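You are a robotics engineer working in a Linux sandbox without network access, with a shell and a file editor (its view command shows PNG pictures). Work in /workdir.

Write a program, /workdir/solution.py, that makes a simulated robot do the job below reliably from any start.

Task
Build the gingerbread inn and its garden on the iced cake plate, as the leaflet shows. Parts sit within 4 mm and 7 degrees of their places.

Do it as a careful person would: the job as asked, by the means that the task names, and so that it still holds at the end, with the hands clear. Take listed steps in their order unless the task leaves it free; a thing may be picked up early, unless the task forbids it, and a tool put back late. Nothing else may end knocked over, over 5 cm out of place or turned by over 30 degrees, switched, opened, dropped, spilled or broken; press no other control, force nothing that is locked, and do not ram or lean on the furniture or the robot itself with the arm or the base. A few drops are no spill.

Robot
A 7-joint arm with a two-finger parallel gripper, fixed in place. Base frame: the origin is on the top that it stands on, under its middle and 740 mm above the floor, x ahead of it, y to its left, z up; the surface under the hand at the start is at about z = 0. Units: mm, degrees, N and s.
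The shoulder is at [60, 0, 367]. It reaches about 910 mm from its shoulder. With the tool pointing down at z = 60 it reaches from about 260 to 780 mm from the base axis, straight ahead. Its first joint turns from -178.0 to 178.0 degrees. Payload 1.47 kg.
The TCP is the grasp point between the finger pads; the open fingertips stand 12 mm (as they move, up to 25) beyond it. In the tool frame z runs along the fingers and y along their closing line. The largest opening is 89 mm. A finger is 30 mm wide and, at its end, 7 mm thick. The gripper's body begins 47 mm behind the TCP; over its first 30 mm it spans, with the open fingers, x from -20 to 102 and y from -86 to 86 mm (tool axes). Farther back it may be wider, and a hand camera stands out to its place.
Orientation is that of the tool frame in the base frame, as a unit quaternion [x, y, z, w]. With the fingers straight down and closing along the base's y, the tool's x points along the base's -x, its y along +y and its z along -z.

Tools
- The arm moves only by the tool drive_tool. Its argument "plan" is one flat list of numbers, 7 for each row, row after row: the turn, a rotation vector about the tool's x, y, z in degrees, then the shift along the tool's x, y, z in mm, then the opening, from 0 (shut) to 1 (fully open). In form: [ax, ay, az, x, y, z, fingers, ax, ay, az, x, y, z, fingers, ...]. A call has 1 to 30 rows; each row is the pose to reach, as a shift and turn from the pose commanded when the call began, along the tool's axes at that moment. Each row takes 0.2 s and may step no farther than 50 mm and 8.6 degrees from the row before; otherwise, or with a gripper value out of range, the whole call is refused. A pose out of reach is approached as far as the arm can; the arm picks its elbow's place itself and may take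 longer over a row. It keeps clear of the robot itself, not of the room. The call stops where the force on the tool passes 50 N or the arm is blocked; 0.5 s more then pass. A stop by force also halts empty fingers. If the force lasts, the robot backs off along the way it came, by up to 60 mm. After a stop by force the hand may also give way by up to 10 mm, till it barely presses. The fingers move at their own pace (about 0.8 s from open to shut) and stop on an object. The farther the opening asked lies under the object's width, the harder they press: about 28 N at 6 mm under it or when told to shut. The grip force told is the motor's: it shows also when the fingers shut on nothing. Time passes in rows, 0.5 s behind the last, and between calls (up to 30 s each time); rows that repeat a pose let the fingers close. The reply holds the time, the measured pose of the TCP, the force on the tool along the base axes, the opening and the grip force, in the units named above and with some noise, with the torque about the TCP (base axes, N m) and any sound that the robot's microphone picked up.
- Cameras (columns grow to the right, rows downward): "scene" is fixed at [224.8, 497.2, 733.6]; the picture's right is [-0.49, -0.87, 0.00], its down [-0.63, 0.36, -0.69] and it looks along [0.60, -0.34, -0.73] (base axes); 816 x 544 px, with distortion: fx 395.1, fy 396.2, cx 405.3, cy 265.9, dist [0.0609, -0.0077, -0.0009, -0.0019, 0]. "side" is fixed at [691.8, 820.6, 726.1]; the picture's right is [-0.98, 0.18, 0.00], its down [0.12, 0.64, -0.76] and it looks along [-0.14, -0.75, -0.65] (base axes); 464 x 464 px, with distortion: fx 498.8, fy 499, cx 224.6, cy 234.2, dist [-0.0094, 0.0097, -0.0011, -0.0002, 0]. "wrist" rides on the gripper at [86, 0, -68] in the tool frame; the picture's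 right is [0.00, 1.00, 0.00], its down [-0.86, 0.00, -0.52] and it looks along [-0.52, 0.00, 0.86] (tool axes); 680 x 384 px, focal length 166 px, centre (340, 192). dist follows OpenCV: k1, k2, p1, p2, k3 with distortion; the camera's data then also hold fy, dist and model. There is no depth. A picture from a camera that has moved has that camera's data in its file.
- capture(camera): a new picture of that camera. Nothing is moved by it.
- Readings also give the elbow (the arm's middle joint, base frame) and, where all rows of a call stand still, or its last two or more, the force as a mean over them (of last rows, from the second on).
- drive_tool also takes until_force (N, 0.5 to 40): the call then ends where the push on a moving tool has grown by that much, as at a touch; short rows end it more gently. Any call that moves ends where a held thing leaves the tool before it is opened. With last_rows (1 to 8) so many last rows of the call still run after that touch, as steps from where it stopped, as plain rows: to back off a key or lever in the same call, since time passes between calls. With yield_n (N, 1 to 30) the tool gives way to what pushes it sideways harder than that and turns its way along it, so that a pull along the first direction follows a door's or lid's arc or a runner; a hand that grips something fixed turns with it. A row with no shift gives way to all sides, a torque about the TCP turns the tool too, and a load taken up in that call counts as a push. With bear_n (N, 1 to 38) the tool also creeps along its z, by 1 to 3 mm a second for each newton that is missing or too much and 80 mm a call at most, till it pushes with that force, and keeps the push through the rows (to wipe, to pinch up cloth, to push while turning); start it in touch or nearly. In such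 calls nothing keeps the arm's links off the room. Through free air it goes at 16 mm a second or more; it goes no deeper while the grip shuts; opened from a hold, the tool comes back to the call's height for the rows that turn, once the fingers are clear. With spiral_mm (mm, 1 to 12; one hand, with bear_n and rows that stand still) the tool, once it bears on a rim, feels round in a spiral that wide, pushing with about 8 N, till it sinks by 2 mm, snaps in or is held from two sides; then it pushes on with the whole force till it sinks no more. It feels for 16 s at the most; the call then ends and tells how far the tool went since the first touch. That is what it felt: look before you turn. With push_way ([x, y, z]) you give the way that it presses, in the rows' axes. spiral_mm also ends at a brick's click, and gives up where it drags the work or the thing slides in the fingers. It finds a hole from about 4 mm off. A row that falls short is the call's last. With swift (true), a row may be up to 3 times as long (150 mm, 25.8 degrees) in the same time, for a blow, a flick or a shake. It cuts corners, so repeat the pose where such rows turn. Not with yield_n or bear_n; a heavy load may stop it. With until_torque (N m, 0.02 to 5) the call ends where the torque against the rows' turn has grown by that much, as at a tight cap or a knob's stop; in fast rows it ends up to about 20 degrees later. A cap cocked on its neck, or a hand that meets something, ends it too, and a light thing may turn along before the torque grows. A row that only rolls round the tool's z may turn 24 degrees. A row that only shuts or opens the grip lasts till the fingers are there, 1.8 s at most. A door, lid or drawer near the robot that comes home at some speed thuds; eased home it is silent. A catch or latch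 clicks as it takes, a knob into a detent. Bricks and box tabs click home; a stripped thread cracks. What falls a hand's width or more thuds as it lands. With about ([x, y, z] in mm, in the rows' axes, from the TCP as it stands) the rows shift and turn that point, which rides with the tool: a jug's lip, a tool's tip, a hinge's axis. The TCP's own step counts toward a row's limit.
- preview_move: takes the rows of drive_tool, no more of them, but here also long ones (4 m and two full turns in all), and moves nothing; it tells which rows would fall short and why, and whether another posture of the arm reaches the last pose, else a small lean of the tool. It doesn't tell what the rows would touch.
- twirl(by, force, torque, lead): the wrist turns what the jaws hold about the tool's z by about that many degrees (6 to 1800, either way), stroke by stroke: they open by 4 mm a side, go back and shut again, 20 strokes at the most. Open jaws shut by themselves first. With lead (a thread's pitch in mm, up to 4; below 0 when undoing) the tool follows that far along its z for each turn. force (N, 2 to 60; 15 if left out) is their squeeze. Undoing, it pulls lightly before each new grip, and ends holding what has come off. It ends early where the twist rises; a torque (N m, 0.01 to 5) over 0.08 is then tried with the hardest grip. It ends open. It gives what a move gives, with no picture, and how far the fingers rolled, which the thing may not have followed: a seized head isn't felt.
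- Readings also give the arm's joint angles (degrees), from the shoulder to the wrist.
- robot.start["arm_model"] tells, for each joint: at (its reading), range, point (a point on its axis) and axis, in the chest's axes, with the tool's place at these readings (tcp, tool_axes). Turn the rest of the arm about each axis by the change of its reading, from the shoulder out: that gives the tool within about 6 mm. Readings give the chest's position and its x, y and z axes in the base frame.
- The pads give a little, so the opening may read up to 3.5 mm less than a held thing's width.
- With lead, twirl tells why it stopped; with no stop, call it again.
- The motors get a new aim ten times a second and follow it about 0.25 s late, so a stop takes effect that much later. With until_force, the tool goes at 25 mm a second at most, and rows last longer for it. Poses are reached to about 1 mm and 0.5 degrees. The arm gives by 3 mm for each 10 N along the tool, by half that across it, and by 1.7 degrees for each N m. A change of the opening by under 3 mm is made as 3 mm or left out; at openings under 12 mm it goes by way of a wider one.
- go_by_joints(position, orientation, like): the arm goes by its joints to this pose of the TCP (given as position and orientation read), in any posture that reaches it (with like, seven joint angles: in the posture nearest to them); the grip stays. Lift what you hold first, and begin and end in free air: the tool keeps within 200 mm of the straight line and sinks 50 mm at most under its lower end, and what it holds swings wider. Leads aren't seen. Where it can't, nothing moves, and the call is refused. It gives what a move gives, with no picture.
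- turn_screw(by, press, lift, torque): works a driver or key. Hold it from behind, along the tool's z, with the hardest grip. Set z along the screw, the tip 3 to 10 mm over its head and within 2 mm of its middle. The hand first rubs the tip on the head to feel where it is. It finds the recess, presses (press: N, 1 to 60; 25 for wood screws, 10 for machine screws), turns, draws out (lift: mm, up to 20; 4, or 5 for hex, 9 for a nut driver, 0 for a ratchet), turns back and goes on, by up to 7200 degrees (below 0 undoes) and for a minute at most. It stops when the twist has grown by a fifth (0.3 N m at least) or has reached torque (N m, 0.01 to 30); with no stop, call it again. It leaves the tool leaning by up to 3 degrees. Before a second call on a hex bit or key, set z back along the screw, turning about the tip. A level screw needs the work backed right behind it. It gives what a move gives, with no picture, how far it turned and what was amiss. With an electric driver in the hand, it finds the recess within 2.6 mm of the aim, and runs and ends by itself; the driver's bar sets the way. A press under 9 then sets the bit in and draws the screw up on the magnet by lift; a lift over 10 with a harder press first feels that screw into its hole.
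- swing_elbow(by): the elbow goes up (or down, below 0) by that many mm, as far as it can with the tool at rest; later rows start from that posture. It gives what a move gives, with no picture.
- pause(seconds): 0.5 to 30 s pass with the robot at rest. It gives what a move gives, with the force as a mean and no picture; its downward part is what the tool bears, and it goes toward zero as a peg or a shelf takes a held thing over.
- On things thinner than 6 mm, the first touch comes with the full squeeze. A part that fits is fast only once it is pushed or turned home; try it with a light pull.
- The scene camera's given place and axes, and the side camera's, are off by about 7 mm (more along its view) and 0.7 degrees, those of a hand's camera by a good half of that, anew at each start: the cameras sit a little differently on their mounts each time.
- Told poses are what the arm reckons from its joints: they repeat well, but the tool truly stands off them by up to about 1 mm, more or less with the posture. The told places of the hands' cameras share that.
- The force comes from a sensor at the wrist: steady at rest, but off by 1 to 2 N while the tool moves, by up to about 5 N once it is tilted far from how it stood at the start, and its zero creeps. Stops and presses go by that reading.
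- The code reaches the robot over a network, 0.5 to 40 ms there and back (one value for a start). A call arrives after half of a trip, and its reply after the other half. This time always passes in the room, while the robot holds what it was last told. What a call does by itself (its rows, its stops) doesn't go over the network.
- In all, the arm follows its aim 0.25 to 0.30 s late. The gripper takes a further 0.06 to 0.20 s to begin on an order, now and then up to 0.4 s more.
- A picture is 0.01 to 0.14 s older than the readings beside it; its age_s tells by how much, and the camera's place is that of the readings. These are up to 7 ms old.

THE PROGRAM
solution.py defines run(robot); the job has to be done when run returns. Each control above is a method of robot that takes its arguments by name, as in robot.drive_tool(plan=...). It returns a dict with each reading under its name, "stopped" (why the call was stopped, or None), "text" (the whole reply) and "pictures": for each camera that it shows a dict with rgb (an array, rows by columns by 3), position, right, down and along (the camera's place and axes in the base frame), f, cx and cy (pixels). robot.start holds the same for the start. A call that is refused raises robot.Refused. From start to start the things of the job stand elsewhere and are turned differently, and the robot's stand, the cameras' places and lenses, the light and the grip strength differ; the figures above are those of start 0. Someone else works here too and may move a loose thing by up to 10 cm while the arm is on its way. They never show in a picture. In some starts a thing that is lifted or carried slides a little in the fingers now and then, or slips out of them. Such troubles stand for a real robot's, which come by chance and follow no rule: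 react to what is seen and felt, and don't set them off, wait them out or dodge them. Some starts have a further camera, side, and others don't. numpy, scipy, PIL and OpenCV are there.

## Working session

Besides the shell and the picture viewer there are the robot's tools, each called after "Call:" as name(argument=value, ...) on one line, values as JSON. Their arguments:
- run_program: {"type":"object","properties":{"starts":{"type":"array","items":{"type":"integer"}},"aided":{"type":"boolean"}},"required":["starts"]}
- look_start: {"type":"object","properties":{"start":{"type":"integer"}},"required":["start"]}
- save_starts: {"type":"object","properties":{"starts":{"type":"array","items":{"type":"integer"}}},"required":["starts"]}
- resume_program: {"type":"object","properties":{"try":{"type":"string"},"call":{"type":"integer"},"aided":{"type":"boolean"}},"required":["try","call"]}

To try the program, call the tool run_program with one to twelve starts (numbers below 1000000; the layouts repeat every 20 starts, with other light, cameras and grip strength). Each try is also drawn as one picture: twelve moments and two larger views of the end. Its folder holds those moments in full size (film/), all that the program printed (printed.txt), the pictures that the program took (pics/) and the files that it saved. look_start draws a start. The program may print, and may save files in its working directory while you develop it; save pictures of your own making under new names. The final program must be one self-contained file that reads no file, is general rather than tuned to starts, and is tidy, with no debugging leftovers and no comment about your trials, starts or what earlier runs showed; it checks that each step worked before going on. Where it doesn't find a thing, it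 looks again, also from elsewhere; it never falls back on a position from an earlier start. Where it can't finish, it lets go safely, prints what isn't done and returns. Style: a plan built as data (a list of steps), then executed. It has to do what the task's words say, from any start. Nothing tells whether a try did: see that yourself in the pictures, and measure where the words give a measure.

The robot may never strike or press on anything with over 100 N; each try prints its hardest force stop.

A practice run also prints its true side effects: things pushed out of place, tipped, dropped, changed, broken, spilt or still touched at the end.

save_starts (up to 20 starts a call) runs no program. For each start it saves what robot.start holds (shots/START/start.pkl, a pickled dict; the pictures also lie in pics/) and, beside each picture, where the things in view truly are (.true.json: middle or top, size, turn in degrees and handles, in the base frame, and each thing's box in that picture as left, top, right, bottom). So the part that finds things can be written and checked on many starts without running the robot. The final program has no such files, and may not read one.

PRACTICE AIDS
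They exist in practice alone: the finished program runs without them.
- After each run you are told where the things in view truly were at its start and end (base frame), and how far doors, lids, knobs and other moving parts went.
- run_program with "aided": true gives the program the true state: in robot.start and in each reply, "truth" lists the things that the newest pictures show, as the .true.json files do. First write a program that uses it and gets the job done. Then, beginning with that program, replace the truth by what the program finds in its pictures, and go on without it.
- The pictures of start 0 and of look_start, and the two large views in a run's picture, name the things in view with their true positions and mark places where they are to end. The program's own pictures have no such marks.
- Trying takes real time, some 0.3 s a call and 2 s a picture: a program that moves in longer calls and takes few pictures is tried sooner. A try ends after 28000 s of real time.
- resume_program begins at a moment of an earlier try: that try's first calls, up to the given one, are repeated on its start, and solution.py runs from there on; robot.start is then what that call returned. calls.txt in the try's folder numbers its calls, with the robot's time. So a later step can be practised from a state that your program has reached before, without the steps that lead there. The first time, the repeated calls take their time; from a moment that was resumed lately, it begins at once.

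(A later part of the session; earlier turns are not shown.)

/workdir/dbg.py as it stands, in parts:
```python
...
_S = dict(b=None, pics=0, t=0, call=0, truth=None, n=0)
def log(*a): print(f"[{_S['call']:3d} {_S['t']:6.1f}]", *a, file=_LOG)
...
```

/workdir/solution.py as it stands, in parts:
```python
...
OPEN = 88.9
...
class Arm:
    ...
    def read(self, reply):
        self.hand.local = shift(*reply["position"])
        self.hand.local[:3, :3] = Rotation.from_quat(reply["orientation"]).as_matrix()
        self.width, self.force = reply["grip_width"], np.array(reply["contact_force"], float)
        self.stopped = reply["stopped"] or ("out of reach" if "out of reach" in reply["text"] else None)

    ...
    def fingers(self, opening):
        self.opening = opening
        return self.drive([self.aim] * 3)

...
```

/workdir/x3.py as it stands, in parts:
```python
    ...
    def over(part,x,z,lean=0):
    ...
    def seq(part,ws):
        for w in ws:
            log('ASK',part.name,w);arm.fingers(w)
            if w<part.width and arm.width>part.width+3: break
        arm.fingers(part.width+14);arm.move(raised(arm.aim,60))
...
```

View /workdir/v/a.png

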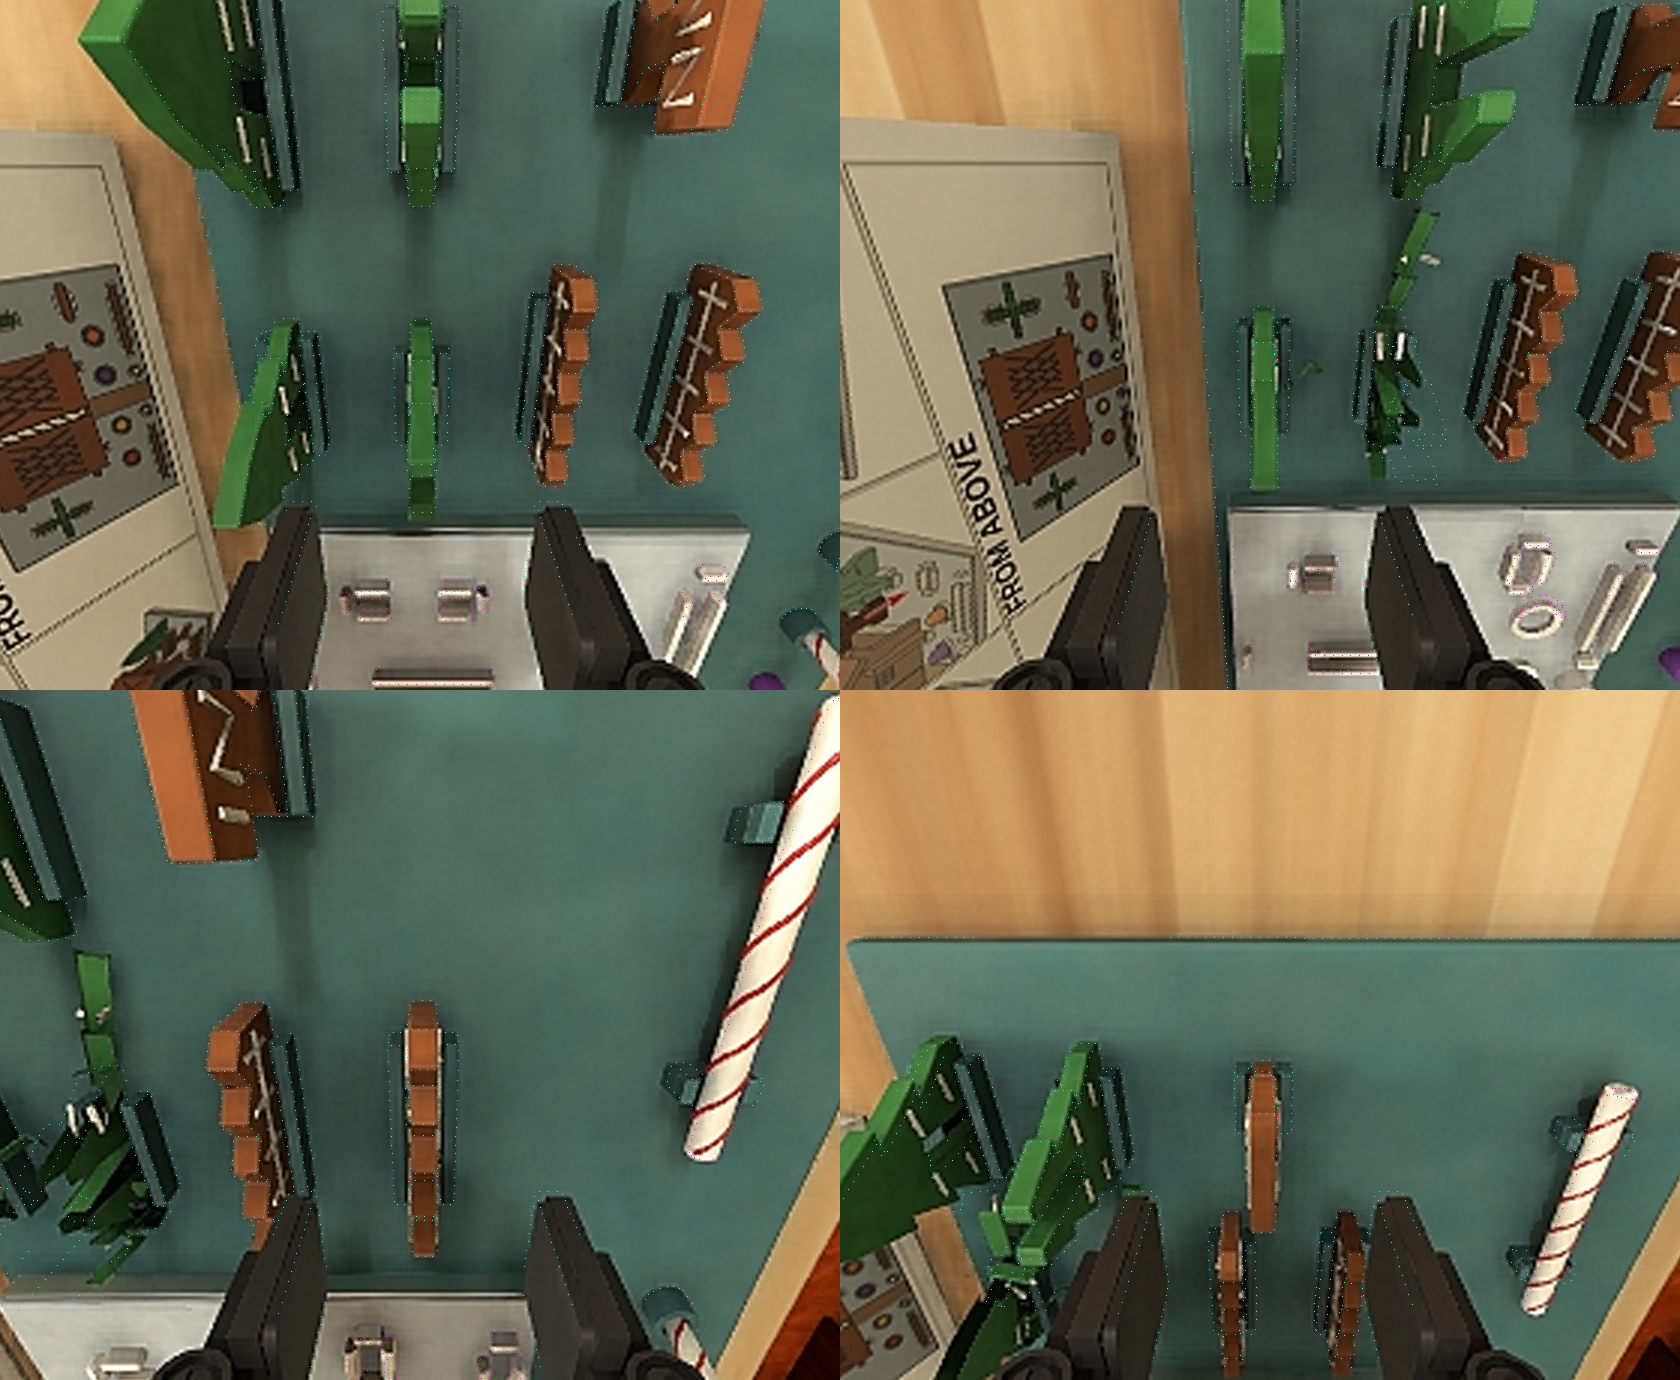

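```bash
cd /workdir && python3 - <<'E'
s=open('x3.py').read()
i=s.index("    ramp=")
s=s[:i]+'''    def timed(part,a,w):
        arm.fingers(a);t0=_S['t'];arm.opening=w;out=[]
        r=robot._r.drive_tool(plan=[0,0,0,0,0,0,w/OPEN]);out.append((round(r['t']-t0,1),r['grip_width'],r['gripper_force'],'crash' in r['text']))
        for i in range(4):
            r=robot._r.pause(seconds=0.5 if i<3 else 2);out.append((r['grip_width'],r['gripper_force'],'crash' in r['text']))
        log('TIMED',part.name,a,w,str(out).replace(', False',''))
    over(P[10],0,14)
    for a,w in [(22,7),(22,7),(22,6.5),(22,6),(22,5),(22,4),(14,7.5),(14,7),(14,6.5),(14,6),(14,5),(14,4),(12,7),(12,6),(11,7),(11,6),(30,7),(30,6)]: timed(P[10],a,w)
    seq(P[10],[])
    for p,x,z in ((P[7],0,36),(P[9],0,52),(P[6],-21,40),(P[8],-21,53)):
        over(p,x,z)
        for w in (7,6,4,0): timed(p,14,w)
        seq(p,[])
'''
open('x3.py','w').write(s)
E
cat src/*.py dbg.py x3.py > solution.py
```

```text
(no output)
```

Call:
run_program(starts=[3], aided=true)

```text
start 3: the program ran to its end; ended at 362 s after 247 calls; force stops 0; side effects: ginger trunk0 broken; ginger crown0 broken; ginger trunk1 broken; ginger crown1 broken; picture: runs/009_start3/film.png
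truly, at the start (base frame, mm): iced cake plate middle [325.0, -348.0, 29.0], turned 0.0 degrees; gingerbread side wall middle [45.0, -460.0, 44.0], turned 0.0 degrees; gingerbread gable middle [46.0, -252.0, 77.0], turned 0.0 degrees; gingerbread roof middle [45.0, -356.0, 62.0], turned 0.0 degrees; split fir biscuit middle [551.0, -308.0, 52.0], turned 0.0 degrees; pointed fir biscuit middle [551.0, -256.0, 60.0], turned 0.0 degrees; gingerbread fence middle [560.0, -360.0, 32.0], turned 0.0 degrees; gingerbread side wall middle [44.0, -512.0, 44.0], turned 0.0 degrees; gingerbread gable middle [46.0, -304.0, 77.0], turned 0.0 degrees; gingerbread roof middle [45.0, -408.0, 62.0], turned 0.0 degrees; split fir biscuit middle [651.0, -309.0, 52.0], turned 0.0 degrees; pointed fir biscuit middle [651.0, -257.0, 60.0], turned 0.0 degrees; gingerbread fence middle [560.0, -412.0, 32.0], turned 0.0 degrees; gingerbread sign middle [660.0, -375.0, 45.0], turned 0.0 degrees; short peppermint stick middle [409.0, -518.0, 44.0], turned 0.0 degrees; short peppermint stick middle [464.0, -519.0, 44.0], turned 0.0 degrees
truly, at the end (base frame, mm): iced cake plate middle [325.0, -348.0, 29.0], turned 0.0 degrees; gingerbread side wall middle [45.0, -460.0, 44.0], turned 0.0 degrees; gingerbread gable middle [46.0, -252.0, 77.0], turned 0.0 degrees; gingerbread roof middle [45.0, -356.0, 62.0], turned 0.0 degrees; split fir biscuit middle [6796.0, 6511.0, -60702.0], turned -1.0 degrees; pointed fir biscuit middle [551.0, -256.0, 60.0], turned -1.0 degrees; gingerbread fence middle [560.0, -360.0, 32.0], turned 0.0 degrees; gingerbread side wall middle [44.0, -512.0, 44.0], turned 0.0 degrees; gingerbread gable middle [46.0, -304.0, 77.0], turned 0.0 degrees; gingerbread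 roof middle [45.0, -408.0, 62.0], turned 0.0 degrees; split fir biscuit middle [12795.0, 6468.0, -60702.0], turned 0.0 degrees; pointed fir biscuit middle [13795.0, 6461.0, -60694.0], turned -1.0 degrees; gingerbread fence middle [559.0, -413.0, 32.0], turned 0.0 degrees; gingerbread sign middle [660.0, -375.0, 45.0], turned 0.0 degrees; short peppermint stick middle [409.0, -518.0, 44.0], turned 0.0 degrees; short peppermint stick middle [464.0, -519.0, 44.0], turned 0.0 degrees
```

```bash
cd /workdir && grep TIMED runs/009_start3/log.txt | cut -c13-
```

```text
 TIMED fence 22 7 [(1.2, 7.6, 19.1), (7.6, 19.0), (7.6, 19.0), (7.6, 19.2), (7.6, 19.0)]
 TIMED fence 22 7 [(1.1, 8.1, 3.9), (8.1, 4.5), (8.1, 3.7), (8.1, 3.0), (8.1, 3.3)]
 TIMED fence 22 6.5 [(1.4, 7.6, 20.4), (7.6, 20.6), (7.6, 19.8), (7.6, 20.8), (7.6, 19.9)]
 TIMED fence 22 6 [(1.2, 8.1, 3.4), (8.1, 3.8), (8.1, 3.9), (8.1, 4.3), (8.1, 3.7)]
 TIMED fence 22 5 [(1.1, 8.1, 6.0), (8.1, 5.5), (8.1, 5.2), (8.1, 6.2), (8.1, 6.3)]
 TIMED fence 22 4 [(1.2, 8.1, 12.0), (8.1, 11.4), (8.1, 12.2), (8.1, 11.9), (8.1, 11.2)]
 TIMED fence 14 7.5 [(0.9, 8.1, 2.3), (8.1, 2.2), (8.1, 2.2), (8.1, 2.7), (8.1, 2.7)]
 TIMED fence 14 7 [(0.9, 8.1, 0.8), (8.1, 1.4), (8.1, 1.1), (8.1, 1.6), (8.1, 0.6)]
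 TIMED fence 14 6.5 [(1.2, 8.1, 4.6), (8.1, 4.8), (8.1, 4.6), (8.1, 5.0), (8.1, 5.3)]
 TIMED fence 14 6 [(0.9, 8.1, 6.3), (8.1, 6.7), (8.1, 6.3), (8.1, 6.2), (8.1, 6.3)]
 TIMED fence 14 5 [(1.1, 8.1, 7.0), (8.1, 6.7), (8.1, 6.5), (8.1, 6.6), (8.1, 6.8)]
 TIMED fence 14 4 [(1.2, 8.1, 11.4), (8.1, 11.9), (8.1, 11.6), (8.1, 11.8), (8.1, 10.9)]
 TIMED fence 12 7 [(0.9, 8.1, 2.8), (8.1, 3.6), (8.1, 3.0), (8.1, 2.3), (8.1, 3.2)]
 TIMED fence 12 6 [(0.9, 8.1, 6.0), (8.1, 5.9), (8.1, 5.6), (8.1, 5.3), (8.1, 5.9)]
 TIMED fence 11 7 [(1.3, 8.1, 2.9), (8.1, 3.1), (8.1, 2.6), (8.1, 3.1), (8.1, 2.7)]
 TIMED fence 11 6 [(0.9, 8.1, 5.7), (8.1, 5.0), (8.1, 5.8), (8.1, 5.4), (8.1, 5.8)]
 TIMED fence 30 7 [(1.2, 8.1, 1.2), (8.1, 1.9), (8.1, 1.5), (8.1, 2.4), (8.1, 1.6)]
 TIMED fence 30 6 [(1.2, 8.1, 5.3), (8.1, 5.4), (8.1, 5.2), (8.1, 5.4), (8.1, 5.7)]
 TIMED split fir 14 7 [(0.9, 8.1, 1.4), (8.1, 1.5), (8.1, 1.4), (8.1, 2.1), (8.1, 2.0)]
 TIMED split fir 14 6 [(0.9, 8.1, 5.2), (8.1, 5.5), (8.1, 5.1), (8.1, 5.7), (8.1, 5.5)]
 TIMED split fir 14 4 [(1.0, 8.1, 10.7), (8.1, 10.6), (8.1, 10.9), (8.1, 11.4), (8.1, 11.1)]
 TIMED split fir 14 0 [(1.1, 10.0, 27.9, True), (10.0, 28.2), (10.0, 28.0), (10.0, 27.9), (10.0, 27.4)]
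 TIMED pointed fir 14 7 [(1.2, 8.1, 19.8), (8.1, 19.9), (8.1, 20.4), (8.1, 19.5), (8.1, 19.4)]
 TIMED pointed fir 14 6 [(1.0, 8.1, 4.2), (8.1, 4.0), (8.1, 4.1), (8.1, 3.5), (8.1, 4.2)]
 TIMED pointed fir 14 4 [(0.9, 8.1, 11.4), (8.1, 10.7), (8.1, 11.0), (8.1, 10.8), (8.1, 10.9)]
 TIMED pointed fir 14 0 [(1.2, 8.9, 27.9, True), (8.9, 27.7), (8.9, 28.9), (8.9, 27.8), (8.9, 27.7)]
 TIMED split fir 14 7 [(1.2, 8.1, 5.0), (8.1, 5.1), (8.1, 5.1), (8.1, 4.4), (8.1, 5.1)]
 TIMED split fir 14 6 [(1.0, 8.1, 5.6), (8.1, 6.1), (8.1, 5.9), (8.1, 5.8), (8.1, 5.6)]
 TIMED split fir 14 4 [(0.9, 8.1, 10.9), (8.1, 11.2), (8.1, 11.1), (8.1, 10.7), (8.1, 10.9)]
 TIMED split fir 14 0 [(1.2, 17.3, 27.3, True), (17.3, 27.5), (17.3, 27.9), (17.3, 27.4), (17.3, 27.8)]
 TIMED pointed fir 14 7 [(1.0, 8.1, 1.6), (8.1, 1.4), (8.1, 1.8), (8.1, 1.5), (8.1, 1.6)]
 TIMED pointed fir 14 6 [(1.1, 8.1, 4.9), (8.1, 5.2), (8.1, 5.0), (8.1, 5.1), (8.1, 4.8)]
 TIMED pointed fir 14 4 [(1.0, 8.1, 11.7), (8.1, 11.2), (8.1, 10.3), (8.1, 11.0), (8.1, 10.9)]
 TIMED pointed fir 14 0 [(1.2, 8.1, 27.9, True), (8.1, 28.3), (8.1, 28.2), (8.1, 27.3), (8.1, 28.2)]
```

```bash
cd /workdir && python3 - <<'E'
s=open('x3.py').read()
i=s.index("    def timed")
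s=s[:i]+'''    def many(a,ws,n):
        out=[]
        for i in range(n):
            r=robot._r.drive_tool(plan=[0,0,0,0,0,0,a/OPEN]);t0=r['t']
            r=robot._r.drive_tool(plan=[v for w in ws for v in (0,0,0,0,0,0,w/OPEN)])
            out.append(f"{r['gripper_force']:.0f}/{r['t']-t0:.1f}"+('X' if 'crash' in r['text'] else ''))
        log('MANY',a,ws,' '.join(out))
    over(P[10],0,14)
    for w in (7,6,5.5,5,4.5,4,3.5,3): many(14,[w],14)
    for w in (6,5,4): many(22,[w],10)
    many(14,[11,8,5],10);many(14,[10.5,7.5,4.4],10);many(14,[8.5,8.5,8.5,4.5],10);many(14,[0],3)
    seq(P[10],[])
'''
open('x3.py','w').write(s)
E
cat src/*.py dbg.py x3.py > solution.py
```

```text
(no output)
```

Call:
run_program(starts=[3,8,0,12], aided=true)

```text
start 3: the program ran to its end; ended at 432 s after 369 calls; force stops 0; side effects: none; picture: runs/010_start3/film.png
truly, at the start (base frame, mm): iced cake plate middle [325.0, -348.0, 29.0], turned 0.0 degrees; gingerbread side wall middle [45.0, -460.0, 44.0], turned 0.0 degrees; gingerbread gable middle [46.0, -252.0, 77.0], turned 0.0 degrees; gingerbread roof middle [45.0, -356.0, 62.0], turned 0.0 degrees; split fir biscuit middle [551.0, -308.0, 52.0], turned 0.0 degrees; pointed fir biscuit middle [551.0, -256.0, 60.0], turned 0.0 degrees; gingerbread fence middle [560.0, -360.0, 32.0], turned 0.0 degrees; gingerbread side wall middle [44.0, -512.0, 44.0], turned 0.0 degrees; gingerbread gable middle [46.0, -304.0, 77.0], turned 0.0 degrees; gingerbread roof middle [45.0, -408.0, 62.0], turned 0.0 degrees; split fir biscuit middle [651.0, -309.0, 52.0], turned 0.0 degrees; pointed fir biscuit middle [651.0, -257.0, 60.0], turned 0.0 degrees; gingerbread fence middle [560.0, -412.0,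 32.0], turned 0.0 degrees; gingerbread sign middle [660.0, -375.0, 45.0], turned 0.0 degrees; short peppermint stick middle [409.0, -518.0, 44.0], turned 0.0 degrees; short peppermint stick middle [464.0, -519.0, 44.0], turned 0.0 degrees
truly, at the end (base frame, mm): iced cake plate middle [325.0, -348.0, 29.0], turned 0.0 degrees; gingerbread side wall middle [45.0, -460.0, 44.0], turned 0.0 degrees; gingerbread gable middle [46.0, -252.0, 77.0], turned 0.0 degrees; gingerbread roof middle [45.0, -356.0, 62.0], turned 0.0 degrees; split fir biscuit middle [551.0, -308.0, 52.0], turned 0.0 degrees; pointed fir biscuit middle [551.0, -256.0, 60.0], turned 0.0 degrees; gingerbread fence middle [560.0, -360.0, 32.0], turned 0.0 degrees; gingerbread side wall middle [44.0, -512.0, 44.0], turned 0.0 degrees; gingerbread gable middle [46.0, -304.0, 77.0], turned 0.0 degrees; gingerbread roof middle [45.0, -408.0, 62.0], turned 0.0 degrees; split fir biscuit middle [651.0, -309.0, 52.0], turned 0.0 degrees; pointed fir biscuit middle [651.0, -257.0, 60.0], turned 0.0 degrees; gingerbread fence middle [559.0, -413.0, 32.0], turned 0.0 degrees; gingerbread sign middle [660.0, -375.0, 45.0], turned 0.0 degrees; short peppermint stick middle [409.0, -518.0, 44.0], turned 0.0 degrees; short peppermint stick middle [464.0, -519.0, 44.0], turned 0.0 degrees

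start 8: the program ran to its end; ended at 434 s after 369 calls; force stops 0; side effects: none; picture: runs/010_start8/film.png
truly, at the start (base frame, mm): iced cake plate middle [285.0, -408.0, 29.0], turned 2.0 degrees; gingerbread side wall middle [8.0, -530.0, 44.0], turned 2.0 degrees; gingerbread gable middle [3.0, -322.0, 77.0], turned 2.0 degrees; gingerbread roof middle [5.0, -426.0, 62.0], turned 2.0 degrees; split fir biscuit middle [509.0, -361.0, 52.0], turned 2.0 degrees; pointed fir biscuit middle [507.0, -309.0, 60.0], turned 2.0 degrees; gingerbread fence middle [520.0, -413.0, 32.0], turned 2.0 degrees; gingerbread side wall middle [9.0, -582.0, 44.0], turned 2.0 degrees; gingerbread gable middle [4.0, -374.0, 77.0], turned 2.0 degrees; gingerbread roof middle [7.0, -478.0, 62.0], turned 2.0 degrees; split fir biscuit middle [609.0, -358.0, 52.0], turned 2.0 degrees; pointed fir biscuit middle [607.0, -306.0, 60.0], turned 2.0 degrees; gingerbread fence middle [522.0, -465.0, 32.0], turned 2.0 degrees; gingerbread sign middle [621.0, -424.0, 45.0], turned 2.0 degrees; short peppermint stick middle [374.0, -575.0, 44.0], turned 2.0 degrees; short peppermint stick middle [429.0, -574.0, 44.0], turned 2.0 degrees
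truly, at the end (base frame, mm): iced cake plate middle [285.0, -408.0, 29.0], turned 2.0 degrees; gingerbread side wall middle [8.0, -530.0, 44.0], turned 2.0 degrees; gingerbread gable middle [3.0, -322.0, 77.0], turned 2.0 degrees; gingerbread roof middle [5.0, -426.0, 62.0], turned 2.0 degrees; split fir biscuit middle [509.0, -361.0, 52.0], turned 2.0 degrees; pointed fir biscuit middle [507.0, -309.0, 60.0], turned 2.0 degrees; gingerbread fence middle [520.0, -413.0, 32.0], turned 2.0 degrees; gingerbread side wall middle [9.0, -582.0, 44.0], turned 2.0 degrees; gingerbread gable middle [4.0, -374.0, 77.0], turned 2.0 degrees; gingerbread roof middle [7.0, -478.0, 62.0], turned 2.0 degrees; split fir biscuit middle [609.0, -358.0, 52.0], turned 1.0 degrees; pointed fir biscuit middle [607.0, -306.0, 60.0], turned 2.0 degrees; gingerbread fence middle [521.0, -465.0, 32.0], turned 1.0 degrees; gingerbread sign middle [621.0, -424.0, 45.0], turned 2.0 degrees; short peppermint stick middle [374.0, -576.0, 44.0], turned 1.0 degrees; short peppermint stick middle [429.0, -574.0, 44.0], turned 1.0 degrees

start 0: the program ran to its end; ended at 442 s after 369 calls; force stops 0; side effects: none; picture: runs/010_start0/film.png
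truly, at the start (base frame, mm): iced cake plate middle [559.0, 43.0, 29.0], turned 135.0 degrees; gingerbread side wall middle [838.0, -76.0, 44.0], turned 135.0 degrees; gingerbread gable middle [689.0, -222.0, 77.0], turned 135.0 degrees; gingerbread roof middle [764.0, -149.0, 62.0], turned 135.0 degrees; split fir biscuit middle [372.0, 174.0, 52.0], turned 135.0 degrees; pointed fir biscuit middle [335.0, 138.0, 60.0], turned 135.0 degrees; gingerbread fence middle [402.0, 218.0, 32.0], turned 135.0 degrees; gingerbread side wall middle [875.0, -40.0, 44.0], turned 135.0 degrees; gingerbread gable middle [727.0, -186.0, 77.0], turned 135.0 degrees; gingerbread roof middle [801.0, -113.0, 62.0], turned 135.0 degrees; split fir biscuit middle [302.0, 246.0, 52.0], turned 135.0 degrees; pointed fir biscuit middle [265.0, 209.0, 60.0], turned 135.0 degrees; gingerbread fence middle [439.0, 254.0, 32.0], turned 135.0 degrees; gingerbread sign middle [342.0, 299.0, 45.0], turned 135.0 degrees; short peppermint stick middle [621.0, 223.0, 44.0], turned 135.0 degrees; short peppermint stick middle [582.0, 262.0, 44.0], turned 135.0 degrees
truly, at the end (base frame, mm): iced cake plate middle [559.0, 43.0, 29.0], turned 135.0 degrees; gingerbread side wall middle [838.0, -76.0, 44.0], turned 135.0 degrees; gingerbread gable middle [689.0, -222.0, 77.0], turned 135.0 degrees; gingerbread roof middle [764.0, -149.0, 62.0], turned 135.0 degrees; split fir biscuit middle [372.0, 174.0, 52.0], turned 135.0 degrees; pointed fir biscuit middle [335.0, 138.0, 60.0], turned 135.0 degrees; gingerbread fence middle [402.0, 218.0, 32.0], turned 135.0 degrees; gingerbread side wall middle [875.0, -40.0, 44.0], turned 135.0 degrees; gingerbread gable middle [727.0, -186.0, 77.0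], turned 135.0 degrees; gingerbread roof middle [801.0, -113.0, 62.0], turned 135.0 degrees; split fir biscuit middle [302.0, 246.0, 52.0], turned 135.0 degrees; pointed fir biscuit middle [265.0, 209.0, 60.0], turned 135.0 degrees; gingerbread fence middle [441.0, 253.0, 32.0], turned 135.0 degrees; gingerbread sign middle [342.0, 299.0, 45.0], turned 135.0 degrees; short peppermint stick middle [621.0, 223.0, 44.0], turned 135.0 degrees; short peppermint stick middle [582.0, 262.0, 44.0], turned 135.0 degrees

start 12: the program ran to its end; ended at 442 s after 369 calls; force stops 0; side effects: none; picture: runs/010_start12/film.png
truly, at the start (base frame, mm): iced cake plate middle [559.0, 9.0, 29.0], turned 140.0 degrees; gingerbread side wall middle [847.0, -81.0, 44.0], turned 140.0 degrees; gingerbread gable middle [714.0, -241.0, 77.0], turned 140.0 degrees; gingerbread roof middle [781.0, -161.0, 62.0], turned 140.0 degrees; split fir biscuit middle [359.0, 122.0, 52.0], turned 140.0 degrees; pointed fir biscuit middle [326.0, 82.0, 60.0], turned 140.0 degrees; gingerbread fence middle [385.0, 168.0, 32.0], turned 140.0 degrees; gingerbread side wall middle [881.0, -41.0, 44.0], turned 140.0 degrees; gingerbread gable middle [748.0, -201.0, 77.0], turned 140.0 degrees; gingerbread roof middle [814.0, -121.0, 62.0], turned 140.0 degrees; split fir biscuit middle [282.0, 185.0, 52.0], turned 140.0 degrees; pointed fir biscuit middle [249.0, 145.0, 60.0], turned 140.0 degrees; gingerbread fence middle [418.0, 208.0, 32.0], turned 140.0 degrees; gingerbread sign middle [317.0, 243.0, 45.0], turned 140.0 degrees; short peppermint stick middle [602.0, 194.0, 44.0], turned 140.0 degrees; short peppermint stick middle [560.0, 229.0, 44.0], turned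 140.0 degrees
truly, at the end (base frame, mm): iced cake plate middle [559.0, 9.0, 29.0], turned 140.0 degrees; gingerbread side wall middle [847.0, -81.0, 44.0], turned 140.0 degrees; gingerbread gable middle [714.0, -241.0, 77.0], turned 140.0 degrees; gingerbread roof middle [781.0, -161.0, 62.0], turned 140.0 degrees; split fir biscuit middle [359.0, 122.0, 52.0], turned 140.0 degrees; pointed fir biscuit middle [326.0, 82.0, 60.0], turned 140.0 degrees; gingerbread fence middle [385.0, 168.0, 32.0], turned 140.0 degrees; gingerbread side wall middle [881.0, -41.0, 44.0], turned 140.0 degrees; gingerbread gable middle [748.0, -201.0, 77.0], turned 140.0 degrees; gingerbread roof middle [814.0, -121.0, 62.0], turned 140.0 degrees; split fir biscuit middle [282.0, 185.0, 52.0], turned 140.0 degrees; pointed fir biscuit middle [249.0, 145.0, 60.0], turned 140.0 degrees; gingerbread fence middle [418.0, 207.0, 32.0], turned 140.0 degrees; gingerbread sign middle [317.0, 243.0, 45.0], turned 140.0 degrees; short peppermint stick middle [602.0, 194.0, 44.0], turned 140.0 degrees; short peppermint stick middle [560.0, 229.0, 44.0], turned 140.0 degrees
```

```bash
cd /workdir && for d in runs/01[0-3]*; do echo $d; grep -E "MANY|TROUB|Error" $d/log.txt | cut -c19-; done
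```

```text
runs/010_start0
14 [7] 20/1.0 3/0.9 1/1.0 1/1.0 4/0.9 1/1.2 0/1.0 4/0.9 2/1.0 1/1.0 4/0.9 2/1.0 0/1.0 20/0.9
14 [6] 21/1.0 21/1.2 21/0.9 21/1.4 21/1.0 21/1.1 21/1.2 21/1.0 22/1.4 21/1.1 21/1.2 21/1.3 21/0.9 21/1.0
14 [5.5] 21/1.0 21/0.9 21/1.2 21/1.2 21/1.1 22/1.4 21/1.4 21/1.1 21/1.4 21/1.0 21/0.9 21/1.4 21/1.0 22/0.9
14 [5] 22/1.2 22/1.0 23/1.2 23/1.0 23/1.0 23/0.9 23/1.0 22/1.0 22/1.0 23/1.1 23/1.0 23/1.0 22/1.3 22/1.0
14 [4.5] 22/1.2 22/0.9 23/1.2 22/1.0 23/0.9 23/1.2 23/1.0 22/0.9 22/1.2 23/1.0 23/0.9 23/1.2 22/1.2 22/1.0
14 [4] 22/0.9 22/1.0 22/0.9 22/0.9 21/1.2 22/0.9 21/0.9 22/1.0 22/1.2 21/1.3 22/1.2 22/1.2 22/0.9 22/1.2
14 [3.5] 22/1.2 22/1.1 21/1.4 21/1.2 21/1.1 22/1.4 22/1.2 21/1.1 22/1.4 21/1.2 22/1.4 22/1.1 22/1.2 22/1.1
14 [3] 23/1.0 24/1.2 23/1.2 24/0.9 24/1.2 24/1.2 24/0.9 23/1.2 23/1.2 23/1.1 23/1.2 24/1.2 23/0.9 23/1.2
22 [6] 21/1.4 22/1.3 21/1.4 22/1.2 21/1.3 21/1.4 21/1.4 21/1.0 21/1.1 21/1.2
22 [5] 23/1.7 23/1.8 22/1.2 22/1.2 23/1.7 22/1.7 22/1.2 22/1.5 22/1.7 23/1.8
22 [4] 22/1.2 22/1.2 23/1.1 22/1.2 22/1.2 22/1.2 22/1.2 21/1.0 22/1.1 22/1.2
14 [11, 8, 5] 23/2.2 7/1.8 21/1.2 8/1.7 21/1.3 21/1.4 8/1.8 20/1.6 23/1.9 7/1.7
14 [10.5, 7.5, 4.4] 20/1.4 20/1.4 21/1.8 20/1.3 8/1.7 20/1.1 20/1.8 20/1.3 11/1.7 20/1.4
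14 [8.5, 8.5, 8.5, 4.5] 22/2.2 22/2.1 22/2.3 23/2.1 21/2.1 23/2.2 22/2.3 22/2.1 23/2.1 23/2.1
14 [0] 27/1.1 28/1.1 28/1.6
runs/010_start12
14 [7] 18/1.4 3/0.9 1/1.0 19/1.0 3/1.0 1/1.2 19/1.0 3/1.0 1/1.0 19/0.9 4/1.0 1/1.2 19/1.0 3/1.2
14 [6] 6/1.0 6/0.9 7/1.2 6/1.0 7/1.2 6/1.0 6/1.0 6/1.0 6/1.2 6/1.0 6/1.0 6/1.0 6/1.1 6/1.0
14 [5.5] 6/1.0 6/0.9 7/1.0 7/1.0 6/1.0 6/1.0 6/1.0 6/1.0 6/1.0 6/0.9 6/1.0 6/1.0 6/0.9 6/1.0
14 [5] 20/1.0 8/0.9 20/1.0 8/1.0 20/1.2 8/1.0 21/1.0 8/1.2 20/1.2 8/0.9 21/1.0 8/1.0 20/0.9 8/1.0
14 [4.5] 20/1.0 21/1.2 21/1.0 21/0.9 21/1.2 20/1.2 20/1.1 21/1.0 21/1.0 21/1.1 21/1.2 20/1.0 21/1.0 21/1.0
14 [4] 21/1.2 21/1.0 21/1.2 21/0.9 21/1.0 21/1.2 21/0.9 21/1.2 22/1.0 21/0.9 21/1.0 21/1.0 21/1.0 21/1.0
14 [3.5] 20/1.2 21/1.2 20/1.2 19/1.1 20/1.2 20/1.2 20/1.1 20/1.0 20/1.0 20/1.2 21/1.2 21/1.0 20/1.2 20/1.2
14 [3] 22/1.0 21/1.2 21/1.2 21/0.9 22/1.2 22/1.0 22/1.0 22/1.2 22/1.0 22/1.0 21/1.2 22/1.0 21/1.2 22/1.2
22 [6] 4/1.2 5/1.2 5/1.0 6/0.9 6/1.2 6/1.2 6/1.1 6/1.2 6/1.0 7/1.0
22 [5] 21/1.2 8/1.0 20/1.2 8/1.2 21/1.5 8/1.2 21/0.9 8/1.2 20/1.5 9/1.2
22 [4] 11/1.2 20/1.1 21/1.8 21/1.6 21/1.0 21/1.8 20/1.5 21/1.2 21/1.7 21/1.8
14 [11, 8, 5] 8/2.1 18/2.0 21/2.3 8/1.4 19/1.6 9/1.1 9/2.4 19/2.0 19/1.6 8/1.7
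14 [10.5, 7.5, 4.4] 19/1.4 7/1.7 19/1.4 10/1.9 18/1.4 8/1.9 19/1.7 9/1.7 18/1.4 20/2.2
14 [8.5, 8.5, 8.5, 4.5] 21/2.2 21/2.1 21/2.2 21/2.2 21/2.1 21/2.4 21/2.2 21/2.1 22/2.2 21/2.1
14 [0] 26/1.2 26/1.1 25/1.2
runs/010_start3
14 [7] 20/1.0 3/1.0 1/0.9 2/1.8 1/0.9 20/0.9 4/1.2 1/1.0 20/1.0 4/0.9 2/0.9 20/1.0 4/1.0 1/1.0
14 [6] 5/1.0 6/0.9 7/0.9 6/1.2 6/1.2 7/1.0 7/1.0 7/0.9 6/1.1 7/1.2 6/1.2 7/1.0 7/0.9 6/1.1
14 [5.5] 6/1.0 7/1.0 7/1.2 7/0.9 7/0.9 6/1.0 7/1.2 6/1.0 6/1.0 7/0.9 7/0.9 7/0.9 6/1.0 6/1.0
14 [5] 7/1.2 6/0.9 7/0.9 7/1.2 7/1.0 6/1.0 7/0.9 7/0.9 7/1.1 6/1.2 7/1.2 7/0.9 7/0.9 7/1.1
14 [4.5] 22/1.2 9/1.2 9/1.5 8/1.5 8/1.6 22/1.2 9/1.0 23/0.9 9/0.9 22/1.1 9/1.2 22/1.0 9/1.0 23/1.0
14 [4] 8/0.9 12/1.1 23/1.0 9/1.2 12/1.2 23/0.9 9/1.1 12/1.2 22/1.0 23/1.0 9/0.9 12/0.9 22/1.2 9/1.0
14 [3.5] 13/1.0 13/1.0 13/0.9 13/1.1 13/1.3 13/0.9 13/1.1 13/1.2 12/1.4 13/1.2 13/0.9 13/1.1 13/1.1 13/1.2
14 [3] 13/1.2 13/1.0 14/1.1 13/1.1 13/1.2 13/1.2 13/1.2 12/1.1 13/1.1 13/1.0 13/1.2 12/1.2 13/1.0 13/1.1
22 [6] 22/1.3 4/1.2 6/1.0 6/1.0 6/1.1 7/0.9 7/1.1 7/1.2 7/1.2 7/1.2
22 [5] 6/0.9 7/1.1 6/1.1 6/1.6 7/1.2 7/0.9 6/1.1 7/1.1 7/1.2 7/1.2
22 [4] 12/1.2 22/1.7 9/1.2 22/1.2 9/1.0 12/1.1 22/1.7 10/1.2 22/1.5 10/1.1
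14 [11, 8, 5] 9/2.6 21/1.6 8/1.7 20/1.3 8/2.0 20/1.3 8/2.0 21/1.6 8/1.7 21/1.6
14 [10.5, 7.5, 4.4] 8/1.9 20/1.2 8/1.7 20/1.3 11/1.7 21/1.2 20/1.1 7/1.7 20/1.4 8/1.9
14 [8.5, 8.5, 8.5, 4.5] 9/1.9 9/2.2 10/2.0 10/2.0 11/1.9 10/2.1 10/2.2 9/2.2 10/2.2 10/1.9
14 [0] 28/1.1 28/1.2 29/1.2
runs/010_start8
14 [7] 15/1.1 3/0.9 1/1.2 15/1.0 3/1.0 1/1.0 15/1.0 3/0.9 1/0.9 15/1.4 3/1.0 16/1.0 2/1.0 1/1.0
14 [6] 4/0.9 5/0.9 5/0.9 4/1.2 4/1.2 5/1.0 5/1.0 4/1.1 6/0.9 5/0.9 5/1.2 4/1.2 5/1.0 5/1.0
14 [5.5] 5/1.1 5/0.9 5/0.9 5/1.2 5/1.0 5/1.0 5/1.0 5/0.9 5/0.9 5/0.9 5/1.1 5/1.2 5/1.2 5/1.2
14 [5] 16/1.0 7/0.9 5/0.9 16/1.1 7/1.2 6/1.0 5/1.0 16/0.9 6/0.9 5/0.9 5/1.2 16/1.0 6/1.0 5/1.0
14 [4.5] 16/0.9 6/0.9 17/0.9 6/1.1 17/1.0 7/1.2 16/1.0 6/1.0 17/0.9 6/0.9 17/0.9 6/1.2 16/1.2 6/1.2
14 [4] 9/1.0 16/0.9 17/1.3 17/0.9 17/1.2 17/1.2 17/1.0 17/1.0 17/1.0 17/0.9 18/0.9 17/1.1 17/1.0 17/1.0
14 [3.5] 17/1.2 16/0.9 17/1.1 17/0.9 17/1.2 17/1.2 17/1.2 17/1.2 17/1.0 10/1.1 10/1.1 9/1.5 10/1.2 10/1.4
14 [3] 9/1.0 10/1.1 10/0.9 10/0.9 10/1.1 10/1.2 10/1.2 10/1.2 10/1.1 10/0.9 10/0.9 10/1.1 10/1.2 10/1.2
22 [6] 16/1.0 16/1.0 2/1.3 4/0.9 5/1.1 5/1.2 5/1.2 4/1.2 5/1.2 5/1.1
22 [5] 16/1.7 6/1.2 6/1.2 17/1.0 7/1.1 5/0.9 16/1.7 6/0.9 6/1.1 17/1.7
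22 [4] 17/1.7 17/1.5 17/1.7 17/1.8 17/1.7 16/1.1 16/1.7 16/1.7 16/1.1 17/1.5
14 [11, 8, 5] 6/1.7 16/1.6 7/1.2 16/1.6 16/1.4 6/2.0 15/1.5 6/1.1 6/1.3 15/1.8
14 [10.5, 7.5, 4.4] 16/1.2 15/1.2 15/1.2 6/2.2 17/1.1 15/1.3 15/1.6 16/2.4 17/2.2 15/1.2
14 [8.5, 8.5, 8.5, 4.5] 17/2.2 16/2.2 16/2.1 6/2.1 17/2.2 17/2.1 6/2.1 7/2.0 9/2.1 8/2.1
14 [0] 21/1.1 21/1.2 21/1.2
```

```bash
cd /workdir && python3 - <<'E'
s=open('x3.py').read()
i=s.index("    over(P[10],0,14)")
s=s[:i].replace("        log('MANY',a,ws,' '.join(out))","            if 'X' in out[-1]: break\n        log('MANY',a,ws,' '.join(o.split('/')[0]+('X' if 'X' in o else '') for o in out));return 'X' in out[-1]").replace("{r['gripper_force']:.0f}","{r['gripper_force']:.1f}")+'''    for k,(p,x,z) in enumerate(((P[6],0,55),(P[8],0,78),(P[7],0,55),(P[9],0,78))):
        over(p,x,z);log('MANY',p.name)
        for w,n in (((7.8,4),(7.6,7),(7.4,7),(7.2,7)) if k<2 else ())+((7,9),(6.5,4),(6,3),(5,4),(4,3),(3,2),(2,2),(1,1),(0,1)):
            if many(14,[w],n): break
        seq(p,[])
'''
open('x3.py','w').write(s)
E
cat src/*.py dbg.py x3.py > solution.py
```

```text
(no output)
```

Call:
run_program(starts=[3,0,8,14], aided=true)

```text
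start 3: the program ran to its end; ended at 284 s after 243 calls; force stops 0; side effects: ginger trunk0 broken; ginger crown0 broken; ginger trunk1 broken; ginger crown1 broken; picture: runs/011_start3/film.png
truly, at the start (base frame, mm): iced cake plate middle [325.0, -348.0, 29.0], turned 0.0 degrees; gingerbread side wall middle [45.0, -460.0, 44.0], turned 0.0 degrees; gingerbread gable middle [46.0, -252.0, 77.0], turned 0.0 degrees; gingerbread roof middle [45.0, -356.0, 62.0], turned 0.0 degrees; split fir biscuit middle [551.0, -308.0, 52.0], turned 0.0 degrees; pointed fir biscuit middle [551.0, -256.0, 60.0], turned 0.0 degrees; gingerbread fence middle [560.0, -360.0, 32.0], turned 0.0 degrees; gingerbread side wall middle [44.0, -512.0, 44.0], turned 0.0 degrees; gingerbread gable middle [46.0, -304.0, 77.0], turned 0.0 degrees; gingerbread roof middle [45.0, -408.0, 62.0], turned 0.0 degrees; split fir biscuit middle [651.0, -309.0, 52.0], turned 0.0 degrees; pointed fir biscuit middle [651.0, -257.0, 60.0], turned 0.0 degrees; gingerbread fence middle [560.0, -412.0, 32.0], turned 0.0 degrees; gingerbread sign middle [660.0, -375.0, 45.0], turned 0.0 degrees; short peppermint stick middle [409.0, -518.0, 44.0], turned 0.0 degrees; short peppermint stick middle [464.0, -519.0, 44.0], turned 0.0 degrees
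truly, at the end (base frame, mm): iced cake plate middle [325.0, -348.0, 29.0], turned 0.0 degrees; gingerbread side wall middle [45.0, -460.0, 44.0], turned 0.0 degrees; gingerbread gable middle [46.0, -252.0, 77.0], turned 0.0 degrees; gingerbread roof middle [45.0, -356.0, 62.0], turned 0.0 degrees; split fir biscuit middle [6796.0, 6510.0, -60702.0], turned 0.0 degrees; pointed fir biscuit middle [7795.0, 6503.0, -60694.0], turned -1.0 degrees; gingerbread fence middle [560.0, -360.0, 32.0], turned 0.0 degrees; gingerbread side wall middle [44.0, -512.0, 44.0], turned 0.0 degrees; gingerbread gable middle [46.0, -304.0, 77.0], turned 0.0 degrees; gingerbread roof middle [45.0, -408.0, 62.0], turned 0.0 degrees; split fir biscuit middle [12795.0, 6468.0, -60702.0], turned 0.0 degrees; pointed fir biscuit middle [651.0, -257.0, 60.0], turned -2.0 degrees; gingerbread fence middle [560.0, -412.0, 32.0], turned 0.0 degrees; gingerbread sign middle [660.0, -375.0, 45.0], turned 0.0 degrees; short peppermint stick middle [409.0, -518.0, 44.0], turned 0.0 degrees; short peppermint stick middle [464.0, -519.0, 44.0], turned 0.0 degrees

start 0: the program ran to its end; ended at 282 s after 236 calls; force stops 0; side effects: ginger trunk0 broken; ginger crown0 broken; ginger trunk1 broken; ginger crown1 broken; picture: runs/011_start0/film.png
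truly, at the start (base frame, mm): iced cake plate middle [559.0, 43.0, 29.0], turned 135.0 degrees; gingerbread side wall middle [838.0, -76.0, 44.0], turned 135.0 degrees; gingerbread gable middle [689.0, -222.0, 77.0], turned 135.0 degrees; gingerbread roof middle [764.0, -149.0, 62.0], turned 135.0 degrees; split fir biscuit middle [372.0, 174.0, 52.0], turned 135.0 degrees; pointed fir biscuit middle [335.0, 138.0, 60.0], turned 135.0 degrees; gingerbread fence middle [402.0, 218.0, 32.0], turned 135.0 degrees; gingerbread side wall middle [875.0, -40.0, 44.0], turned 135.0 degrees; gingerbread gable middle [727.0, -186.0, 77.0], turned 135.0 degrees; gingerbread roof middle [801.0, -113.0, 62.0], turned 135.0 degrees; split fir biscuit middle [302.0, 246.0, 52.0], turned 135.0 degrees; pointed fir biscuit middle [265.0, 209.0, 60.0], turned 135.0 degrees; gingerbread fence middle [439.0, 254.0, 32.0], turned 135.0 degrees; gingerbread sign middle [342.0, 299.0, 45.0], turned 135.0 degrees; short peppermint stick middle [621.0, 223.0, 44.0], turned 135.0 degrees; short peppermint stick middle [582.0, 262.0, 44.0], turned 135.0 degrees
truly, at the end (base frame, mm): iced cake plate middle [559.0, 43.0, 29.0], turned 135.0 degrees; gingerbread side wall middle [838.0, -76.0, 44.0], turned 135.0 degrees; gingerbread gable middle [689.0, -222.0, 77.0], turned 135.0 degrees; gingerbread roof middle [764.0, -149.0, 62.0], turned 135.0 degrees; split fir biscuit middle [-8842.0, -289.0, -60702.0], turned 134.0 degrees; pointed fir biscuit middle [-9547.0, 420.0, -60694.0], turned 134.0 degrees; gingerbread fence middle [402.0, 218.0, 32.0], turned 135.0 degrees; gingerbread side wall middle [875.0, -40.0, 44.0], turned 135.0 degrees; gingerbread gable middle [727.0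, -186.0, 77.0], turned 135.0 degrees; gingerbread roof middle [801.0, -113.0, 62.0], turned 135.0 degrees; split fir biscuit middle [-13076.0, 3962.0, -60702.0], turned 134.0 degrees; pointed fir biscuit middle [265.0, 209.0, 60.0], turned 135.0 degrees; gingerbread fence middle [439.0, 254.0, 32.0], turned 135.0 degrees; gingerbread sign middle [342.0, 299.0, 45.0], turned 135.0 degrees; short peppermint stick middle [621.0, 223.0, 44.0], turned 135.0 degrees; short peppermint stick middle [582.0, 262.0, 44.0], turned 135.0 degrees

start 8: the program ran to its end; ended at 410 s after 363 calls; force stops 0; side effects: ginger trunk0 broken; ginger crown0 broken; ginger crown1 broken; picture: runs/011_start8/film.png
truly, at the start (base frame, mm): iced cake plate middle [285.0, -408.0, 29.0], turned 2.0 degrees; gingerbread side wall middle [8.0, -530.0, 44.0], turned 2.0 degrees; gingerbread gable middle [3.0, -322.0, 77.0], turned 2.0 degrees; gingerbread roof middle [5.0, -426.0, 62.0], turned 2.0 degrees; split fir biscuit middle [509.0, -361.0, 52.0], turned 2.0 degrees; pointed fir biscuit middle [507.0, -309.0, 60.0], turned 2.0 degrees; gingerbread fence middle [520.0, -413.0, 32.0], turned 2.0 degrees; gingerbread side wall middle [9.0, -582.0, 44.0], turned 2.0 degrees; gingerbread gable middle [4.0, -374.0, 77.0], turned 2.0 degrees; gingerbread roof middle [7.0, -478.0, 62.0], turned 2.0 degrees; split fir biscuit middle [609.0, -358.0, 52.0], turned 2.0 degrees; pointed fir biscuit middle [607.0, -306.0, 60.0], turned 2.0 degrees; gingerbread fence middle [522.0, -465.0, 32.0], turned 2.0 degrees; gingerbread sign middle [621.0, -424.0, 45.0], turned 2.0 degrees; short peppermint stick middle [374.0, -575.0, 44.0], turned 2.0 degrees; short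 peppermint stick middle [429.0, -574.0, 44.0], turned 2.0 degrees
truly, at the end (base frame, mm): iced cake plate middle [285.0, -408.0, 29.0], turned 2.0 degrees; gingerbread side wall middle [8.0, -530.0, 44.0], turned 2.0 degrees; gingerbread gable middle [3.0, -322.0, 77.0], turned 2.0 degrees; gingerbread roof middle [5.0, -426.0, 62.0], turned 2.0 degrees; split fir biscuit middle [6545.0, 6639.0, -60702.0], turned 1.0 degrees; pointed fir biscuit middle [7544.0, 6661.0, -60694.0], turned 1.0 degrees; gingerbread fence middle [520.0, -413.0, 32.0], turned 2.0 degrees; gingerbread side wall middle [9.0, -582.0, 44.0], turned 2.0 degrees; gingerbread gable middle [4.0, -374.0, 77.0], turned 2.0 degrees; gingerbread roof middle [7.0, -478.0, 62.0], turned 2.0 degrees; split fir biscuit middle [609.0, -358.0, 52.0], turned 1.0 degrees; pointed fir biscuit middle [13543.0, 6793.0, -60694.0], turned 2.0 degrees; gingerbread fence middle [522.0, -465.0, 32.0], turned 2.0 degrees; gingerbread sign middle [621.0, -424.0, 45.0], turned 2.0 degrees; short peppermint stick middle [374.0, -575.0, 44.0], turned 2.0 degrees; short peppermint stick middle [429.0, -574.0, 44.0], turned 1.0 degrees

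start 14: the program ran to its end; ended at 224 s after 187 calls; force stops 0; side effects: ginger trunk0 broken; ginger crown0 broken; ginger trunk1 broken; ginger crown1 broken; picture: runs/011_start14/film.png
truly, at the start (base frame, mm): iced cake plate middle [333.0, -377.0, 29.0], turned -2.0 degrees; gingerbread side wall middle [48.0, -480.0, 44.0], turned -2.0 degrees; gingerbread gable middle [57.0, -272.0, 77.0], turned -2.0 degrees; gingerbread roof middle [53.0, -376.0, 62.0], turned -2.0 degrees; split fir biscuit middle [559.0, -345.0, 52.0], turned -2.0 degrees; pointed fir biscuit middle [561.0, -294.0, 60.0], turned -2.0 degrees; gingerbread fence middle [567.0, -398.0, 32.0], turned -2.0 degrees; gingerbread side wall middle [46.0, -532.0, 44.0], turned -2.0 degrees; gingerbread gable middle [55.0, -324.0, 77.0], turned -2.0 degrees; gingerbread roof middle [50.0, -428.0, 62.0], turned -2.0 degrees; split fir biscuit middle [659.0, -350.0, 52.0], turned -2.0 degrees; pointed fir biscuit middle [661.0, -298.0, 60.0], turned -2.0 degrees; gingerbread fence middle [565.0, -450.0, 32.0], turned -2.0 degrees; gingerbread sign middle [666.0, -416.0, 45.0], turned -2.0 degrees; short peppermint stick middle [411.0, -550.0, 44.0], turned -2.0 degrees; short peppermint stick middle [466.0, -553.0, 44.0], turned -2.0 degrees
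truly, at the end (base frame, mm): iced cake plate middle [333.0, -377.0, 29.0], turned -2.0 degrees; gingerbread side wall middle [48.0, -480.0, 44.0], turned -2.0 degrees; gingerbread gable middle [57.0, -272.0, 77.0], turned -2.0 degrees; gingerbread roof middle [53.0, -376.0, 62.0], turned -2.0 degrees; split fir biscuit middle [7017.0, 6248.0, -60702.0], turned -2.0 degrees; pointed fir biscuit middle [8016.0, 6206.0, -60694.0], turned -3.0 degrees; gingerbread fence middle [567.0, -398.0, 32.0], turned -2.0 degrees; gingerbread side wall middle [46.0, -532.0, 44.0], turned -2.0 degrees; gingerbread gable middle [55.0, -324.0, 77.0], turned -2.0 degrees; gingerbread roof middle [50.0, -428.0, 62.0], turned -2.0 degrees; split fir biscuit middle [13012.0, 5996.0, -60702.0], turned -3.0 degrees; pointed fir biscuit middle [661.0, -298.0, 60.0], turned -2.0 degrees; gingerbread fence middle [565.0, -450.0, 32.0], turned -2.0 degrees; gingerbread sign middle [666.0, -416.0, 45.0], turned -2.0 degrees; short peppermint stick middle [411.0, -550.0, 44.0], turned -2.0 degrees; short peppermint stick middle [466.0, -553.0, 44.0], turned -2.0 degrees
```

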